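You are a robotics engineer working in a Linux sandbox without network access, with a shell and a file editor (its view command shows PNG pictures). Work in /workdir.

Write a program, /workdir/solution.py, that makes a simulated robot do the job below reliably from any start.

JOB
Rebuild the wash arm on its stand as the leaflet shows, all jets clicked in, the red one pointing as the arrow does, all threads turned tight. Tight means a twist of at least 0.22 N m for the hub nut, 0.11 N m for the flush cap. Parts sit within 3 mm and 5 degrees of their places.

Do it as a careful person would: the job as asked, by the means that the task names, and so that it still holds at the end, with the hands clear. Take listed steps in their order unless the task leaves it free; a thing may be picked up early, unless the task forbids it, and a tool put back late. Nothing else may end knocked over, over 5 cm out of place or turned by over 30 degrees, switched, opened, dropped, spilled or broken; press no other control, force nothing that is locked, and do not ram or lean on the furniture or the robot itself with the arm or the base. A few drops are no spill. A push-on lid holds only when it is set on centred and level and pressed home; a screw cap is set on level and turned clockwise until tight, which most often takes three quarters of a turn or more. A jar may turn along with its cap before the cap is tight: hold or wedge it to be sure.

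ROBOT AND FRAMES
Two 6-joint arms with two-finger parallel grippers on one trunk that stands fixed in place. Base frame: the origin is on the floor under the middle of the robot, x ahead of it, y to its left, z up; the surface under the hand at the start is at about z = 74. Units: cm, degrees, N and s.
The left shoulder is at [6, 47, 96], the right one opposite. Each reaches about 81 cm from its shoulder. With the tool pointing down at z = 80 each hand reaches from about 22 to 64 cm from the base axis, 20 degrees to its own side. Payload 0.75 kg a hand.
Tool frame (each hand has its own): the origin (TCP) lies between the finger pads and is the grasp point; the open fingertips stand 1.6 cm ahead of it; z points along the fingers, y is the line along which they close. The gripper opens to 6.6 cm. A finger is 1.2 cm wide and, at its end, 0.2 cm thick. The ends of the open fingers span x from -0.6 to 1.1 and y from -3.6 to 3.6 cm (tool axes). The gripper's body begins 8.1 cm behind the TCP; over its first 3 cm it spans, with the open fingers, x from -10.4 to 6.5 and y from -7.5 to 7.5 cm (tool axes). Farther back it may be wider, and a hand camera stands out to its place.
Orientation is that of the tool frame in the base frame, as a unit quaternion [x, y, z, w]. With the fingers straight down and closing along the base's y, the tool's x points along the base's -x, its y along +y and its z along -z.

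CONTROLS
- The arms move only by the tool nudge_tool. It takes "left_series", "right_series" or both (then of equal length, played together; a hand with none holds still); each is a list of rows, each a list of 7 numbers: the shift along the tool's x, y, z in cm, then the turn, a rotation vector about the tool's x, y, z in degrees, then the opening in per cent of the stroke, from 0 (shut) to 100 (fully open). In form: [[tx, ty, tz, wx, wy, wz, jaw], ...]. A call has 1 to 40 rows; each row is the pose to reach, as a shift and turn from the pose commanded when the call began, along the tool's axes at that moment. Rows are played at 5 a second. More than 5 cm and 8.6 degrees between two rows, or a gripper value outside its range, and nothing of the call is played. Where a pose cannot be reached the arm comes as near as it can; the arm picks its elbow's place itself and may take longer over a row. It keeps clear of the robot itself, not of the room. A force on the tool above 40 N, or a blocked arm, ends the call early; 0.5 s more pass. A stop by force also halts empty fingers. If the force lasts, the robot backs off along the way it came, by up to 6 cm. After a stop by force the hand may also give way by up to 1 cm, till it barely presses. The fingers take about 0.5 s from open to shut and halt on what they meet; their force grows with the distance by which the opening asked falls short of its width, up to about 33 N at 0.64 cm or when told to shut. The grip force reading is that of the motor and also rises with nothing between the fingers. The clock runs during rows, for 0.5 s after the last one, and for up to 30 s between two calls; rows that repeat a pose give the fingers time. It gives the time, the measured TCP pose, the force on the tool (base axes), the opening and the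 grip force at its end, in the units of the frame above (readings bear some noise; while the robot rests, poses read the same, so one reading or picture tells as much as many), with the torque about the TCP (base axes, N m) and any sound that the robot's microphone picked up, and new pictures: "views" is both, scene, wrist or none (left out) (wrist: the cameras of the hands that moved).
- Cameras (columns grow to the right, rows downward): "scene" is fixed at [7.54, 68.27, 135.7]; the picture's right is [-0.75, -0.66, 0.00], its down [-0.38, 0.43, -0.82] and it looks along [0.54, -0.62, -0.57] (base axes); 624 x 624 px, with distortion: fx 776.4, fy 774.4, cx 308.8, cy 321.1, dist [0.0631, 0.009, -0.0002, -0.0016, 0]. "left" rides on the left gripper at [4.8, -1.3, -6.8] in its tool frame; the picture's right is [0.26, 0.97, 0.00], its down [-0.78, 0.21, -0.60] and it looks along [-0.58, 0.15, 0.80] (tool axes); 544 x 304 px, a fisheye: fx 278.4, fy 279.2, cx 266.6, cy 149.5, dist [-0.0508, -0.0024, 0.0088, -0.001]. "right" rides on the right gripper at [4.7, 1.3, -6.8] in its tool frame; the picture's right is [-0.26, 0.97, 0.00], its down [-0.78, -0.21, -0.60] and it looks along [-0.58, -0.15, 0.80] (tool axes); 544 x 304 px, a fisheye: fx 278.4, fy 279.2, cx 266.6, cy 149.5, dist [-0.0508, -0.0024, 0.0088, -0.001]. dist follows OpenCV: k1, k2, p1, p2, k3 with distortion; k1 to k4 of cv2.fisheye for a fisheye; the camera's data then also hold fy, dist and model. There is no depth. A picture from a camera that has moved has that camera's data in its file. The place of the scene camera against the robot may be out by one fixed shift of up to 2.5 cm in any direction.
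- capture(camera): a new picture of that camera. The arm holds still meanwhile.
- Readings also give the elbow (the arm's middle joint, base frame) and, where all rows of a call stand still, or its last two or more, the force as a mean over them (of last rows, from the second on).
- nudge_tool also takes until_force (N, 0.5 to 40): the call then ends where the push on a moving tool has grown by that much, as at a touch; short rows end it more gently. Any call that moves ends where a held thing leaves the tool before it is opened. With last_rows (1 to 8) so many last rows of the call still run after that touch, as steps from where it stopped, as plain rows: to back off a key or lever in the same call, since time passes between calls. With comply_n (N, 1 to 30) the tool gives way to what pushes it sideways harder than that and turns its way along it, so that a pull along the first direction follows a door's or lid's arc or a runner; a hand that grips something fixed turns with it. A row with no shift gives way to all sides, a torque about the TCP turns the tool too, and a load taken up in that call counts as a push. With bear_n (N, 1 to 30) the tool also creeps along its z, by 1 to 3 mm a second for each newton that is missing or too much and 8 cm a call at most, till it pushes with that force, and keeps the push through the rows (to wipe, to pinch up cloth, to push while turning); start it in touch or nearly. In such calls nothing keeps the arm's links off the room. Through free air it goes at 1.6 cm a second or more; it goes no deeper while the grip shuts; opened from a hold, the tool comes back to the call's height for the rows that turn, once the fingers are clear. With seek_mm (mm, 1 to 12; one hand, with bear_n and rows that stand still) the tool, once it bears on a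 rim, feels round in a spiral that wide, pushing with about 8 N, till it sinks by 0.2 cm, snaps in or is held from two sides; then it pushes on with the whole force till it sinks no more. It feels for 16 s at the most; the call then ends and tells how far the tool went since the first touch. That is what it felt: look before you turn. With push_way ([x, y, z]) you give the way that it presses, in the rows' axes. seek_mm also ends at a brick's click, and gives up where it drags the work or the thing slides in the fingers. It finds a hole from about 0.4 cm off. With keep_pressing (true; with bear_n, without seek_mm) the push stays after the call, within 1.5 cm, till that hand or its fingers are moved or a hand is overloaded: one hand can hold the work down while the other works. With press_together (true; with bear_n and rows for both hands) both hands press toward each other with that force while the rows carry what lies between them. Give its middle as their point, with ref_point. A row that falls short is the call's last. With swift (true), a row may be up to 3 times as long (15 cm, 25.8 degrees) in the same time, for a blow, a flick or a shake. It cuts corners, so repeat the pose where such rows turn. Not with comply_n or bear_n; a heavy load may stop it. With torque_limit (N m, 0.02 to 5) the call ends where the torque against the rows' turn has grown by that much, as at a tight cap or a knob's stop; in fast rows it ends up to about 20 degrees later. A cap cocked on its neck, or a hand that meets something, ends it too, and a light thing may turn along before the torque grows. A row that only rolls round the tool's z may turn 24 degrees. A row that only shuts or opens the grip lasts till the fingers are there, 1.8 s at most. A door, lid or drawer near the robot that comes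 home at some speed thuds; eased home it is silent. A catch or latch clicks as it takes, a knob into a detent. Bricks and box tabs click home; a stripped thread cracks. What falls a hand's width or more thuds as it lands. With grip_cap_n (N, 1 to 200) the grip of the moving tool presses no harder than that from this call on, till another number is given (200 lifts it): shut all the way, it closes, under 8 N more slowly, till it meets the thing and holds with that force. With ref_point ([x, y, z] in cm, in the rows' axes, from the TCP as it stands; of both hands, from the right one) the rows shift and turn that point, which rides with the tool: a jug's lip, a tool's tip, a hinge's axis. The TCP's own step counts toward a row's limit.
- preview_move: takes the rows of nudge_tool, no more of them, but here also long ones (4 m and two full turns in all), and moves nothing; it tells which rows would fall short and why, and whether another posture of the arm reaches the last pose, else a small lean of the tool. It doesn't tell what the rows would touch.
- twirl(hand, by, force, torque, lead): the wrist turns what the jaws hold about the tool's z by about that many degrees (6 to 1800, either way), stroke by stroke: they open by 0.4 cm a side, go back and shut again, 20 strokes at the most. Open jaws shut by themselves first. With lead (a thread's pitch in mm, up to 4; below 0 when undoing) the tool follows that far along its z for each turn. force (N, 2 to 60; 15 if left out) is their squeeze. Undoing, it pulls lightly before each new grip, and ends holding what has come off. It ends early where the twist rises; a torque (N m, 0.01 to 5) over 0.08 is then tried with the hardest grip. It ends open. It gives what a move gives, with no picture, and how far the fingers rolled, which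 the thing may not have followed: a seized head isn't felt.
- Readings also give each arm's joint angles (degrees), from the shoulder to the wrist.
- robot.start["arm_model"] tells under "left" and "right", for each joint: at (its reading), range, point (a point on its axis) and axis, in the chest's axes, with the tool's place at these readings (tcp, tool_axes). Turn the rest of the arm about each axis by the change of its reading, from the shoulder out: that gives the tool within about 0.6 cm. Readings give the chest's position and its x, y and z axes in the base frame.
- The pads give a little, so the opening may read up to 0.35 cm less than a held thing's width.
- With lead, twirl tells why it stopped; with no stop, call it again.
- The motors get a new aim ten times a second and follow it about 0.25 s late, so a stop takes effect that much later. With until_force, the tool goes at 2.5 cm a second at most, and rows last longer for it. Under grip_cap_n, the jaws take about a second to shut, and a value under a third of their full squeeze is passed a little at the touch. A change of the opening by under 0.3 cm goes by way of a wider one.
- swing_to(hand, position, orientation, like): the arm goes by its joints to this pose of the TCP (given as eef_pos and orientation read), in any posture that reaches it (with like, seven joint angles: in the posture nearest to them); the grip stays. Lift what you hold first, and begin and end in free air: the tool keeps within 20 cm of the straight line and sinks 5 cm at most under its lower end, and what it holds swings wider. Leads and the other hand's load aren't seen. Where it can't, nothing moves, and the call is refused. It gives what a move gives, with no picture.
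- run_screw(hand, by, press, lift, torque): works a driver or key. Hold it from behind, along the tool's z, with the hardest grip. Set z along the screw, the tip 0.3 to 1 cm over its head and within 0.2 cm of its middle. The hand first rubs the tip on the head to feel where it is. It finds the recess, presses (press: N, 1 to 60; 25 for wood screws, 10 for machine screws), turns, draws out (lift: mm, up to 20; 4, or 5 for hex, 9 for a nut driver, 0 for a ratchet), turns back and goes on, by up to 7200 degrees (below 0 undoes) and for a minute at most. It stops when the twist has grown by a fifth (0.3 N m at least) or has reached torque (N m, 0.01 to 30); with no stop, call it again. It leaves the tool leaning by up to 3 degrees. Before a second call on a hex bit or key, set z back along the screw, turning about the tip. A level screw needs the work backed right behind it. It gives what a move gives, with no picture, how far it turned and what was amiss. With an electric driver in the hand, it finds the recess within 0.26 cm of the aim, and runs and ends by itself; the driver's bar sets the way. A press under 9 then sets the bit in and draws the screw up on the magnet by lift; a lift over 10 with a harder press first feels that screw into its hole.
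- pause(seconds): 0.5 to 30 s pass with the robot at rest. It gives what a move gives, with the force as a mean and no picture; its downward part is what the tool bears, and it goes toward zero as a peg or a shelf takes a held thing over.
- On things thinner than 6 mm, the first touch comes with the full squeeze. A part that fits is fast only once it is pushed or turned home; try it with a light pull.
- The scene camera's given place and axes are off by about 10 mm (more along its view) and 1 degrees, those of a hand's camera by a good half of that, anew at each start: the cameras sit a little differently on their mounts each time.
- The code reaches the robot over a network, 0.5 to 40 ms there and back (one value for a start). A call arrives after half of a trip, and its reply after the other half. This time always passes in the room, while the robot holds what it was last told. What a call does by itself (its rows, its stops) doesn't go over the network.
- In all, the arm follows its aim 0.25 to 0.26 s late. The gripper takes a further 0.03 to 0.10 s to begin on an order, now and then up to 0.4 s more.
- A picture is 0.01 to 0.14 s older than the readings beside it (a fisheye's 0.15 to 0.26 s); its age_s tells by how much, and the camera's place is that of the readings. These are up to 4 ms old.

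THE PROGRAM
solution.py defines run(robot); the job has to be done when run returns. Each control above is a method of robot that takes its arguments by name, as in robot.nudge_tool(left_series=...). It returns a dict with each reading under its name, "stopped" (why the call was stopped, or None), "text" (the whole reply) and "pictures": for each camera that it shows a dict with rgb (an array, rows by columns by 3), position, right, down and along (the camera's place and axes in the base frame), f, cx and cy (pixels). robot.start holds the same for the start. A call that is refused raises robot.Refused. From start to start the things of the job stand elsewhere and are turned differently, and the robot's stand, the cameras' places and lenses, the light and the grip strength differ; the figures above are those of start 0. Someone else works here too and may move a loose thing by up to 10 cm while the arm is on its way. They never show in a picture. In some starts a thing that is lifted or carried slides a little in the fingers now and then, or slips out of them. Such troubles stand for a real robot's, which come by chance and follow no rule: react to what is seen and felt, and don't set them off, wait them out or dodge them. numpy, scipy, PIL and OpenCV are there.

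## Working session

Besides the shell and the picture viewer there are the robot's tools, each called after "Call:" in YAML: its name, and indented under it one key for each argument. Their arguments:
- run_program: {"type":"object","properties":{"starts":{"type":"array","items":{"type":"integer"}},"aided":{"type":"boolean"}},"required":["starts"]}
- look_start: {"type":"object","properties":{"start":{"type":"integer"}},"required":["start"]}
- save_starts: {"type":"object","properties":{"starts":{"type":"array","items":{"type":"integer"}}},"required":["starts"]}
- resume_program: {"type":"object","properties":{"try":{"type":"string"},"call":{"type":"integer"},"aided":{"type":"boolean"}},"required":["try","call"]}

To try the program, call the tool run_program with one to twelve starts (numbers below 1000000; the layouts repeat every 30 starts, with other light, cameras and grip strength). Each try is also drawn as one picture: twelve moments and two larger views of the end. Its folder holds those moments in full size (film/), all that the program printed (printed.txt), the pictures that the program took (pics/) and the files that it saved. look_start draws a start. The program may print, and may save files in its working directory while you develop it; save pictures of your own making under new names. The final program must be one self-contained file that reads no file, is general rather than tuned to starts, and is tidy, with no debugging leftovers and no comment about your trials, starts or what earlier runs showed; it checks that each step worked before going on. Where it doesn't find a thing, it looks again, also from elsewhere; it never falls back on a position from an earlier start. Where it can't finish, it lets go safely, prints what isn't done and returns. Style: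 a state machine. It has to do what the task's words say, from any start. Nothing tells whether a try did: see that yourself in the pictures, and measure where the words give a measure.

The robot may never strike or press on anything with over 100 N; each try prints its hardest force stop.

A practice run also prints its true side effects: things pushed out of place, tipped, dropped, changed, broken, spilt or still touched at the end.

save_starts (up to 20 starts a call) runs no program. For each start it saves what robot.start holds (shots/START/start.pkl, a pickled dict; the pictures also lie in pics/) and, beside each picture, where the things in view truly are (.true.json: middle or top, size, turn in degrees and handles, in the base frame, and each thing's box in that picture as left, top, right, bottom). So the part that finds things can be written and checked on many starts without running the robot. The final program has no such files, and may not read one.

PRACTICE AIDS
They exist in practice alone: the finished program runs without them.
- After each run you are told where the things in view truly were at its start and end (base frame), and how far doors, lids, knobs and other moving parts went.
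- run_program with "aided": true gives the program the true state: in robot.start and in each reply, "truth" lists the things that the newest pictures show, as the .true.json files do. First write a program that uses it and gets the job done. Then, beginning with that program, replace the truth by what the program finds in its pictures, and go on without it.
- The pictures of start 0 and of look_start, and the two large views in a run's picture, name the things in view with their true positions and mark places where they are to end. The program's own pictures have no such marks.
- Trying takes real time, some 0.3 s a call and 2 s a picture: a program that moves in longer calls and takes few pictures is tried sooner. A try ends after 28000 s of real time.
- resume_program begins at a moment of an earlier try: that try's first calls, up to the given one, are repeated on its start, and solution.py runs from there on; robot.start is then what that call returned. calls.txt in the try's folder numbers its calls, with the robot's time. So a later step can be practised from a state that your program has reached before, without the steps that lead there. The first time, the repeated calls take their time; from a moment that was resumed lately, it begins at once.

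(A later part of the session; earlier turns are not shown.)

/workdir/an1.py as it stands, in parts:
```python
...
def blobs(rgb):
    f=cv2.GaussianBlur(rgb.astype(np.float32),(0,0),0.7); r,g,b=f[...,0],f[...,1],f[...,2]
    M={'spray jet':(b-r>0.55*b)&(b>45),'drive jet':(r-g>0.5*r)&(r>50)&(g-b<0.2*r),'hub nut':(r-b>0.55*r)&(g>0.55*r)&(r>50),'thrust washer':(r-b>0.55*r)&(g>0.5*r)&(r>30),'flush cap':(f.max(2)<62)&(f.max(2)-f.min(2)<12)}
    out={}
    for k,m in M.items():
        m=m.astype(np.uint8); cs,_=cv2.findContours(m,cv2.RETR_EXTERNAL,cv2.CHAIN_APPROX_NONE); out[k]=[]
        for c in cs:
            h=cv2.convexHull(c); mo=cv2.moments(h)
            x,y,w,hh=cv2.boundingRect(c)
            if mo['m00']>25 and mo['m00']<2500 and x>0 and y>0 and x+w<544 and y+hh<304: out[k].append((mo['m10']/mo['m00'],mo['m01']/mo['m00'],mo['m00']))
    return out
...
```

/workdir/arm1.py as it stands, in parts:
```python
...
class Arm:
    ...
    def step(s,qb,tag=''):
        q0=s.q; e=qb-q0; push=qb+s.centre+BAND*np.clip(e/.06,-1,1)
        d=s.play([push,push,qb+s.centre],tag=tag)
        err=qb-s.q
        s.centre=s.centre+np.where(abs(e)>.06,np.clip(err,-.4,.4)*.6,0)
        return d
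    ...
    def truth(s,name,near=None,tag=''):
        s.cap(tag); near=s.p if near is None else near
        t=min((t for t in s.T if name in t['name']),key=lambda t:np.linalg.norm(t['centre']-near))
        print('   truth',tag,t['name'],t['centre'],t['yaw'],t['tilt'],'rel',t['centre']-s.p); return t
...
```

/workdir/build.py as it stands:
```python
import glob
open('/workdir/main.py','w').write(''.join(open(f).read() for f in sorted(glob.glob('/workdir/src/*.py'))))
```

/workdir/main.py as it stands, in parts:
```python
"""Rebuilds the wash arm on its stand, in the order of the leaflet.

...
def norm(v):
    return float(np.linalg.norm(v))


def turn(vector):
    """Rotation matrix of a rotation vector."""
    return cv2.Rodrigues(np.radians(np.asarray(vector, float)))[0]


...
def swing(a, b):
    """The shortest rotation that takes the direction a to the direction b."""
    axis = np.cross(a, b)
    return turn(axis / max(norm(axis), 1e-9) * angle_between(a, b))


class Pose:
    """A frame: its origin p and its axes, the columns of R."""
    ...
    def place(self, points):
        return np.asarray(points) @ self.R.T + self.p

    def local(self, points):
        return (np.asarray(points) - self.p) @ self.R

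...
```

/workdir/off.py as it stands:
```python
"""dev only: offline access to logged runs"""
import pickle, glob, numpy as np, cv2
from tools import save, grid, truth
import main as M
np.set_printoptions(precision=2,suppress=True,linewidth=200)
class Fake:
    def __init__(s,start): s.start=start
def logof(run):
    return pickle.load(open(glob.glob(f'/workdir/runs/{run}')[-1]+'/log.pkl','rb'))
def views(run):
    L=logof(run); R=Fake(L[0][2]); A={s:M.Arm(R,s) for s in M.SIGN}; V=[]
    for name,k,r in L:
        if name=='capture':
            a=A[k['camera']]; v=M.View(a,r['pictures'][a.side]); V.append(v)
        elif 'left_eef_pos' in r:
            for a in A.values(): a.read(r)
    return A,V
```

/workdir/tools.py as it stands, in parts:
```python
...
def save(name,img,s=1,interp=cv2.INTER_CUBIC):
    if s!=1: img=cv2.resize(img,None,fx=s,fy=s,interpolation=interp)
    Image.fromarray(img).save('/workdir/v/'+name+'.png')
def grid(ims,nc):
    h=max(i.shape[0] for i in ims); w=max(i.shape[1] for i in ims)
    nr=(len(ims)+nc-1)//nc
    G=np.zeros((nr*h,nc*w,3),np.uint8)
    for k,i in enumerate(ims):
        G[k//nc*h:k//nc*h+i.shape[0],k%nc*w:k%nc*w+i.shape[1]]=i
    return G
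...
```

```bash
cd /workdir && cat > src/d_shapes.py <<'EOF'


# ---------------------------------------------------------------- shapes of the things

def circle(count, start=0.0):
    a = start + (np.arange(count) + 0.5) * 2 * np.pi / count
    return np.c_[np.cos(a), np.sin(a), 0 * a]


def spaced(a, b, step):
    """Points on the line from a to b, each in the middle of its share."""
    count = max(2, int(round(norm(np.subtract(b, a)) / step)))
    return np.linspace(a, b, 2 * count + 1)[1::2]


class Shape:
    """A solid in a frame of its own, within the box from low to high.

    outline(eye) gives points on the edges that show from there, their tangents, their outward
    directions and their weights: 1 on the silhouette, CREASE on an edge between two visible faces.
    """

    CREASE = 0.5

    def crossing(self, points, eye):
        """Which lines of sight cross the box, and from what depth to what depth."""
        points, eye = self.frame.local(points), self.frame.local(eye)
        way = (eye - points) / np.linalg.norm(eye - points, axis=1)[:, None] + 1e-9
        a, b = (self.low - points) / way, (self.high - points) / way
        near, far = np.maximum(np.minimum(a, b).max(1), 0.06), np.maximum(a, b).min(1)
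        return near < far, points + way * near[:, None], points + way * far[:, None]

    def hides(self, points, eye):
        hit, near, far = self.crossing(points, eye)
        if hit.any():
            hit[hit] = self.inside(np.linspace(near[hit], far[hit], 14)).any(0)
        return hit


class Block(Shape):
    """A box; its edges are used up to the given distance from the corners."""

    def __init__(self, low, high, rounded=0.0):
        self.frame = Pose()
        self.corners = np.array([np.minimum(low, high), np.maximum(low, high)], float)
        self.low, self.high = self.corners[0] + 0.04, self.corners[1] - 0.04
        self.hulls = [np.array([[self.corners[i, 0], self.corners[j, 1], self.corners[k, 2]]
                                for i, j, k in np.ndindex(2, 2, 2)])]
        edges = []
        for axis, i, j in np.ndindex(2 if rounded else 3, 2, 2):
            along, first, second = np.roll(np.eye(3), -axis, 0)
            base = self.corners[i] * first + self.corners[j] * second
            ends = base + self.corners * along + np.outer([rounded, -rounded], along)
            edges += [(p, along, first * (2 * i - 1), second * (2 * j - 1))
                      for p in spaced(*ends, 0.35 + norm(ends[1] - ends[0]) / 40)]
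        self.points, self.tangents, self.first, self.second = np.array(edges).transpose(1, 0, 2)
        x, y, z = (np.linspace(a, b, 2 + int((b - a) / 0.45)) for a, b in self.corners.T)
        self.cloud = np.stack(np.meshgrid(x, y, z[::-1][:3]), -1).reshape(-1, 3)

    def hides(self, points, eye):
        return self.crossing(points, eye)[0]

    def outline(self, eye):
        a, b = (((eye - self.points) * face).sum(1) > 0 for face in (self.first, self.second))
        return self.points, self.tangents, self.first + self.second, (a ^ b) + self.CREASE * (a & b)


class Lathe(Shape):
    """A solid of revolution; its profile (r, z) runs counter-clockwise round its section."""

    CELL = 0.02

    def __init__(self, profile, at=(0, 0, 0), axis=Z):
        self.frame, self.profile = Pose(at, swing(Z, axis)), np.array(profile, float)
        radius, height = self.profile.max(0)
        self.low, self.high = np.array([-radius, -radius, 0]), np.array([radius, radius, height])
        self.count = int(12 + 12 * radius)
        self.steps = np.roll(self.profile, -1, 0) - self.profile
        self.normals = self.steps[:, ::-1] * [1, -1] / np.linalg.norm(self.steps, axis=1)[:, None]
        section = np.zeros((int(height / self.CELL) + 12, int(radius / self.CELL) + 6), np.uint8)
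        cv2.fillPoly(section, [np.round(self.profile / self.CELL).astype(np.int32) + [0, 5]], 1)
        self.section = cv2.erode(section, np.ones((5, 5), np.uint8)) > 0
        walls = [(a, a + step) for a, step in zip(self.profile, self.steps) if step[1] > 0]
        self.hulls = [self.frame.place(np.vstack([circle(20) * r + Z * z for r, z in wall])) for wall in walls]
        self.cloud = self.frame.place(np.vstack([circle(int(4 + 16 * r)) * r + Z * z for a, b in walls
                                                 for r, z in np.linspace(a, b, 2 + int((b - a)[1] / 0.45))]))
        self.flanks = np.array([(*p, *step, *n) for a, step, n in zip(self.profile, self.steps, self.normals)
                                if n[0] > 0.1 and norm(step) > 0.25 for p in spaced(a, a + step, 0.25)]
                               ).reshape(-1, 6)

    def inside(self, points):
        rows = np.clip(points[..., 2] / self.CELL + 5.5, 0, self.section.shape[0] - 1)
        columns = np.minimum(np.hypot(points[..., 0], points[..., 1]) / self.CELL + 0.5, self.section.shape[1] - 1)
        return self.section[rows.astype(int), columns.astype(int)]

    def outline(self, eye):
        eye = self.frame.local(eye)
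        reach, toward = math.hypot(eye[0], eye[1]) + 1e-9, math.atan2(eye[1], eye[0])
        out = circle(self.count, toward)

        def revolve(rz):
            return rz[:, 0, None, None] * out + rz[:, 1, None, None] * Z
        before = np.roll(self.normals, 1, 0)
        rims, first, second = revolve(self.profile), revolve(before), revolve(self.normals)
        a, b = (((eye - rims) * face).sum(-1) > 0 for face in (first, second))
        sharp = ((before * self.normals).sum(1) < 0.5)[:, None]
        weights = ((a ^ b) + self.CREASE * (a & b & sharp)) * (self.profile[:, :1] > 0)
        parts = [(rims.reshape(-1, 3), np.tile(out[:, [1, 0, 2]] * [-1, 1, 0], (len(rims), 1)),
                  (first + second).reshape(-1, 3), weights.ravel())]
        r, z, dr, dz, nr, nz = self.flanks.T[:, :, None]
        cosine = (r - nz * (eye[2] - z) / nr) / reach
        for sign in (1, -1):
            angle = toward + sign * np.arccos(np.clip(cosine, -1, 1))
            u = np.cos(angle) * X + np.sin(angle) * Y
            parts.append((u * r + Z * z, u * dr + Z * dz, u * nr + Z * nz, 1.0 * (abs(cosine[:, 0]) < 1)))
        points, tangents, outward, weights = (np.concatenate(column) for column in zip(*parts))
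        return self.frame.place(points), tangents @ self.frame.R.T, outward @ self.frame.R.T, weights


class Mouth(Shape):
    """The rim of a round hole in a face that looks up."""

    def __init__(self, at, radius):
        self.at, self.radius, self.hulls, self.cloud = np.array(at, float), radius, [], np.zeros((0, 3))

    def hides(self, points, eye):
        return np.zeros(len(points), bool)

    def outline(self, eye):
        out = circle(20)
        return self.at + out * self.radius, np.cross(Z, out), out, np.full(len(out), 1.0 * (eye[2] > self.at[2]))


class Kind(Shape):
    """A sort of thing: its shapes, with the origin in the middle of its underside, and its colour."""

    def __init__(self, name, colour, *shapes):
        self.name, self.colour, self.shapes, self.frame = name, colour, shapes, Pose()
        self.cloud = np.vstack([shape.cloud for shape in shapes])
        self.low, self.high = self.cloud.min(0), self.cloud.max(0)
        self.height, self.radius = self.high[2], shapes[0].high[0]
        self.middle = Z * self.height / 2

    def hides(self, points, eye):
        hit = self.crossing(points, eye)[0]
        if hit.any():
            hit[hit] = np.any([shape.hides(points[hit], eye) for shape in self.shapes], 0)
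        return hit

    def outline(self, eye):
        columns = [np.concatenate(column) for column in zip(*[shape.outline(eye) for shape in self.shapes])]
        shown = columns[3] > 0
        shown[shown] = ~self.hides(columns[0][shown], eye)
        return [column[shown] for column in columns]


def tube(inner, outer, height, at=(0, 0, 0), axis=Z):
    return Lathe([(inner, 0), (outer, 0), (outer, height), (inner, height)], at, axis)


BAR_TOP, HUB_TOP, STUD_TOP, STUD_X, HOLE_X = 1.8, 2.8, 3.4, 14.3, (-10.5, -7.5, -4.5, 4.5, 7.5, 10.5)
ARROW = np.array([12.1, 0.0, BAR_TOP])
PLATE_TOP, COLLAR_TOP, CRADLE_TOP, LUG_TOP, SPINDLE_TOP = 1.2, 3.4, 4.3, 5.3, 9.4
BOARD_TOP, STEM = 0.8, 0.86

JET = Kind("spray jet", "blue",
           Lathe([(0, 0), (0.39, 0), (0.39, STEM), (0.78, STEM), (0.78, 2.09), (0.41, 2.81), (0, 2.81)]))
DRIVE_JET = Kind("drive jet", "red",
                 Lathe([(0, 0), (0.39, 0), (0.39, STEM), (0.78, STEM), (0.78, 2.13), (0.44, 2.39), (0, 2.39)]),
                 tube(0, 0.26, 1.64, Z * 1.99, turn(X * 72) @ Z))
CAP = Kind("flush cap", "dark", Lathe([(0, 0), (1.32, 0), (1.32, 1.6), (1.2, 2.2), (0, 2.2)]))
NUT = Kind("hub nut", "yellow", Lathe([(0, 0), (1.62, 0), (1.62, 1.65), (1.54, 2.0), (0, 2.0)]))
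WASHER = Kind("thrust washer", "yellow", tube(0.55, 1.52, 0.75))
BUSH = Kind("bearing bush", None, Lathe([(0.49, 0), (1.58, 0), (1.58, 0.88), (0.78, 0.88), (0.78, 3.0), (0.49, 3.0)]))
WASH_ARM = Kind("wash arm", None,
                tube(0.83, 2.17, HUB_TOP),
                *[Block((s * 1.4, -1.6, 0), (s * 16, 1.6, BAR_TOP)) for s in (1, -1)],
                *[tube(0, 0.5, STUD_TOP - BAR_TOP, (s * STUD_X, 0, BAR_TOP)) for s in (1, -1)],
                *[Mouth((x, 0, BAR_TOP), 0.46) for x in HOLE_X])
STAND = Kind("stand", "navy",
             Block((-11, -4.5, 0), (11, 4.5, PLATE_TOP)),
             tube(0, 1.95, COLLAR_TOP - PLATE_TOP, Z * PLATE_TOP),
             tube(0, 0.45, SPINDLE_TOP - COLLAR_TOP, Z * COLLAR_TOP),
             *[Block((s * 8.5, -2.3, PLATE_TOP), (s * 9.6, 2.3, CRADLE_TOP)) for s in (1, -1)],
             *[Block((s * 8.5, t * 1.73, CRADLE_TOP), (s * 9.6, t * 2.3, LUG_TOP)) for s in (1, -1) for t in (1, -1)])
ARM_BOARD = Kind("arm board", "green", Block((-16.5, -9, 0), (16.5, 9, BOARD_TOP), 1.5))
JET_BOARD = Kind("jet board", None, Block((-10.5, -9, 0), (10.5, 9, BOARD_TOP), 1.5))
EOF
python3 build.py; python3 -c "
from off import *
for t in truth(1): print(t)
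" | cut -c1-420; sed -n 1,60p an3.py | cut -c1-260
```

```text
{'name': 'service stand', 'centre': [53.3, 6.2, 78.7], 'size': [22.0, 9.0, 9.4], 'yaw': -23.0, 'tilt': 0, 'foot_top_z': [74.0, 83.4], 'box': [253, 233, 371, 311]}
{'name': 'bearing bush', 'centre': [46.8, 41.8, 75.5], 'size': [3.2, 3.0, 3.0], 'yaw': 23.0, 'tilt': 0, 'foot_top_z': [74.0, 77.0], 'box': [154, 177, 171, 195]}
{'name': 'wash arm', 'centre': [43.1, 23.7, 76.8], 'size': [32.0, 4.4, 3.4], 'yaw': -171.0, 'tilt': 4, 'foot_top_z': [74.0, 79.6], 'box': [155, 182, 264, 323]}
{'name': 'thrust washer', 'centre': [58.2, 44.1, 74.4], 'size': [3.1, 2.9, 0.8], 'yaw': -84.0, 'tilt': 0, 'foot_top_z': [74.0, 74.8], 'box': [186, 137, 201, 152]}
{'name': 'hub nut', 'centre': [71.1, 39.3, 75.5], 'size': [3.4, 3.2, 2.1], 'yaw': -156.0, 'tilt': 17, 'foot_top_z': [73.8, 77.2], 'box': [244, 106, 261, 124]}
{'name': 'flush cap', 'centre': [40.2, -17.8, 75.1], 'size': [2.7, 2.6, 2.3], 'yaw': 83.0, 'tilt': 0, 'foot_top_z': [74.0, 76.3]}
{'name': 'flush cap', 'centre': [54.5, -42.0, 75.3], 'size': [2.7, 2.6, 2.3], 'yaw': -4.0, 'tilt': 90, 'foot_top_z': [74.0, 76.6], 'box': [503, 426, 523, 445]}
{'name': 'spray jet', 'centre': [60.7, -41.0, 75.1], 'size': [1.6, 1.6, 2.9], 'yaw': 174.0, 'tilt': 56, 'foot_top_z': [73.5, 76.6], 'box': [522, 401, 535, 414]}
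{'name': 'spray jet', 'centre': [44.7, -17.7, 74.8], 'size': [1.6, 1.6, 2.9], 'yaw': 171.0, 'tilt': 90, 'foot_top_z': [73.8, 75.8]}
{'name': 'spray jet', 'centre': [54.5, -31.2, 76.2], 'size': [1.6, 1.6, 2.9], 'yaw': 129.0, 'tilt': 0, 'foot_top_z': [74.8, 77.7], 'box': [462, 391, 472, 399]}
{'name': 'spray jet', 'centre': [35.7, -21.4, 75.4], 'size': [1.6, 1.6, 2.9], 'yaw': 53.0, 'tilt': 0, 'foot_top_z': [74.0, 76.9], 'box': [355, 435, 363, 440]}
{'name': 'spray jet', 'centre': [35.1, -2.9, 75.4], 'size': [1.6, 1.6, 2.9], 'yaw': -156.0, 'tilt': 0, 'foot_top_z': [74.0, 76.9], 'box': [278, 365, 287, 375]}
{'name': 'drive jet', 'centre': [52.1, -45.9, 75.4], 'size': [1.6, 2.5, 2.9], 'yaw': -121.0, 'tilt': 0, 'foot_top_z': [74.0, 76.9], 'box': [519, 456, 532, 465]}
{'name': 'jet board', 'centre': [52.0, -31.0, 74.9], 'size': [18.0, 21.0, 1.9], 'yaw': -90.0, 'tilt': 0, 'foot_top_z': [74.0, 75.9], 'box': [419, 336, 527, 481]}
{'name': 'arm board', 'centre': [57.0, 29.0, 74.7], 'size': [18.0, 33.0, 1.4], 'yaw': -90.0, 'tilt': 0, 'foot_top_z': [74.0, 75.4], 'box': [155, 115, 324, 250]}
from an2 import *; from vis import *
C=pickle.load(open('cal004.pkl','rb'))
L=[l for l in pickle.load(open('runs/005_start6/log.pkl','rb')) if 'pic' in l]
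def view(l,n=6):
    s=l['pic']; pic=l['d']['pictures'][s]; c,R=truecam(s,C[n,s],pic); rgb=pic['rgb']
    fm=cv2.morphologyEx((rgb.max(2)<62).astype(np.uint8),cv2.MORPH_OPEN,np.ones((3,3))); fm&=(np.ptp(rgb,axis=2)<14)
    n_,lab,st,_=cv2.connectedComponentsWithStats(fm); fm=np.isin(lab,[i for i in range(1,n_) if st[i,4]>6000]); fm=cv2.dilate(fm.astype(np.uint8),np.ones((9,9)))
    return dict(c=c,R=R,rgb=rgb,img=np.sqrt(rgb.astype(np.float32)),fm=fm)
V=[view(l) for l in L]
def draw(v,model,p,R,s=4,half=60):
    P,T,O,W=contour(model,(v['c']-p)@R); u,n=image_contour(v['c'],v['R'],p,R,P,T,O)
    im=cv2.resize((255*(v['rgb']/255.)**.7).astype(np.uint8),None,fx=s,fy=s,interpolation=cv2.INTER_CUBIC)
    for a,w in zip(u,W):
        if w>0: cv2.circle(im,tuple(np.round(((a+.5)*s-.5)*8).astype(int)),9,(255,0,255) if w==1 else (0,255,255),-1,cv2.LINE_AA,3)
    if half is None: return im
    m=u[W>0].mean(0); im=cv2.copyMakeBorder(im,*[half*s]*4,cv2.BORDER_CONSTANT); x,y=(m*s).astype(int)
    return im[max(y,0):y+2*half*s,max(x,0):x+2*half*s]
def fitdims(make,d0,ds,inst,reaches=(5,4,3,2,1.5,1.5),ps=.12):
    # inst: (view,p,yaw,group)
    G=sorted({i[3] for i in inst}); nd=len(d0); d0=np.array(d0,float)
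    sig=np.r_[ds,[.1,.1,.03,3]*len(G),[ps,ps,ps,.2,.2,.2]*len(inst)]; z=np.zeros(len(sig))
    def state(z):
        x=z*sig; out=[]
        for k,(v,p,yaw,g) in enumerate(inst):
            a=x[nd+4*G.index(g):][:4]; b=x[nd+4*len(G)+6*k:][:6]
            out.append((np.array(p)+a[:3]+b[:3],rv(b[3:])@Rz(yaw+a[3])))
        return make(*(d0+x[:nd])),out
    def cont(z,occl):
        m,S=state(z); o=[]
        for (v,*_),(p,R) in zip(inst,S):
            P,T,O,W=contour(m,(v['c']-p)@R,occl); o.append((*image_contour(v['c'],v['R'],p,R,P,T,O),W))
        return o
    for reach in reaches:
        M=[]
        for (v,*_),(u,n,W) in zip(inst,cont(z,True)):
            o,s=search(v['img'],u,n,reach); ui=np.round(u).astype(int); ins=(ui>2).all(1)&(ui<[541,301]).all(1); ui[~ins]=0
            w=W*ins*(v['fm'][ui[:,1],ui[:,0]]==0)*np.minimum(s/1.5,1)*(s>.35); M.append((u+o[:,None]*n,n,w))
        f=lambda z: np.r_[np.concatenate([(((c[0]-m[0])*m[1]).sum(1)*m[2])[m[2]>0] for c,m in zip(cont(z,False),M)])/max(.5,reach/3),z]
        o=least_squares(f,z,loss='cauchy',max_nfev=3,diff_step=None); z=o.x
    print('dims',d0+(z*sig)[:nd],'pose',(z*sig)[nd:nd+4*len(G)],'med',np.median(abs(o.fun))*.5)
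    return state(z)
if __name__=='__main__':
    ims=[]
    def go(make,d0,ds,inst,half=50):
        m,S=fitdims(make,d0,ds,inst)
        for (v,*_),(p,R) in list(zip(inst,S))[:2]: ims.append(cv2.resize(draw(v,m,p,R,half=half),(400,400)))
    jet=lambda rs,z1,r,z2,rt,h:[Lathe([(0,0),(rs-.08,0),(rs,.1),(rs,z1),(r,z1),(r,z2),(rt,h),(0,h)],crease=0)]
    go(jet,[.4,.7,.8,2.1,.4,2.9],[.1,.2,.05,.2,.1,.05],[(V[20],[35.4,-25,74],0,0),(V[18],[35.4,-25,74],0,0),(V[20],[41.3,-17.8,74],0,1),(V[18],[41.3,-17.8,74],0,1)],30)
    red=lambda rs,z1,r,z2,rt,h,nz,na,nl,nr:[Lathe([(0,0),(rs-.08,0),(rs,.1),(rs,z1),(r,z1),(r,z2),(rt,h),(0,h)],crease=0),Lathe([(0,0),(nr,0),(nr,nl),(0,nl)],at=(0,0,nz),axes=Rz(-90)@Ry(90-na),n=16)]
    for yaw in (-128+180,):
      go(red,[.39,.86,.78,2.5,.45,2.8,2.1,20,1.6,.3],[.1,.2,.05,.2,.1,.2,.3,10,.2,.05],[(V[20],[36.3,-14.9,74],yaw,0),(V[19],[36.3,-14.9,74],yaw,0)],30)
    go(lambda r,z,rt,h:[Lathe([(0,0),(r,0),(r,z),(rt,h),(0,h)],crease=0)],[1.3,1.8,1.2,2.2],[.1,.2,.1,.1],[(V[21],[58.6,-16.9,74],0,0),(V[16],[58.6,-16.9,74],0,0),(V[21],[59.2,-24.6,74.8],0,1),(V[15],[58.6,-16.9,74],0,0)])
    go(lambda r,z,rt,h:[Lathe([(0,0),(r,0),(r,z),(rt,h),(0,h)],crease=0)],[1.6,1.6,1.5,2.0],[.1,.2,.1,.1],[(V[1],[60.3,15.1,74],0,0),(V[0],[60.3,15.1,74],0,0),(V[5],[60.3,15.1,74],0,0),(V[15],[60.3,15.1,74],0,0)])
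    go(lambda r,ri,h:[Lathe([(ri,0),(r,0),(r,h),(ri,h)])],[1.5,.55,.8],[.1,.1,.05],[(V[0],[54.5,16.4,74],0,0),(V[5],[54.5,16.4,74],0,0),(V[4],[54.5,16.4,74],0,0),(V[15],[54.5,16.4,74],0,0)])
    go(lambda r,ri,z,rs,h:[Lathe([(ri,0),(r,0),(r,z),(rs,z),(rs,h-.15),(rs-.12,h),(ri,h)])],[1.5,.55,.8,.8,3.0],[.1,.1,.2,.1,.1],[(V[3],[59.8,1.2,74],0,0),(V[2],[59.8,1.2,74],0,0),(V[16],[59.8,1.2,74],0,0),(V[17],[59.8,1.2,74],0,0)])
    save('a',grid(ims,4))
```

```bash
cd /workdir && cat > t2.py <<'EOF'
from off import *
runs=sorted(glob.glob('runs/01[67]_*'))
H=[]
for r in runs[:12]:
    A,V=views(r[5:]); h=np.zeros((240,240))
    for v in V:
        f=cv2.GaussianBlur(v.rgb.astype(np.float32),(0,0),.7); m=f.mean(2); px=f[v.free&(m>60)&(m<215)&(np.ptp(f,axis=2)<.3*m)]
        g=np.median(px/px.mean(1)[:,None],0); f/=g
        flatm=cv2.morphologyEx(f,cv2.MORPH_GRADIENT,np.ones((3,3))).max(2)<25
        p=f[v.free&flatm]; mx=p.max(1)+10
        h+=np.histogram2d((p[:,1]-p[:,2])/mx,(p[:,0]-p[:,1])/mx,240,[[-1,1],[-1,1]])[0]
    print(r,g)
    im=cv2.applyColorMap(np.clip(np.log1p(h)*45,0,255).astype(np.uint8),cv2.COLORMAP_INFERNO)[...,::-1].copy()
    for k in range(0,240,24): im[k,::3]=90; im[::3,k]=90
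    H.append(im)
save('a',grid(H,4),1.4,cv2.INTER_NEAREST)
EOF
python3 t2.py
```

```text
runs/016_start31 [0.98 1.01 1.02]
runs/016_start37 [0.96 1.02 1.03]
runs/016_start38 [1.   1.03 0.98]
runs/017_start39 [0.95 0.99 1.05]
runs/017_start42 [0.97 1.02 1.02]
runs/017_start43 [0.98 1.01 1.02]
runs/017_start46 [1.03 1.01 0.97]
runs/017_start47 [1.   1.02 0.98]
runs/017_start49 [0.99 1.   1.02]
runs/017_start52 [1.01 1.01 0.99]
runs/017_start53 [0.96 1.01 1.03]
runs/017_start58 [0.95 1.02 1.03]
```

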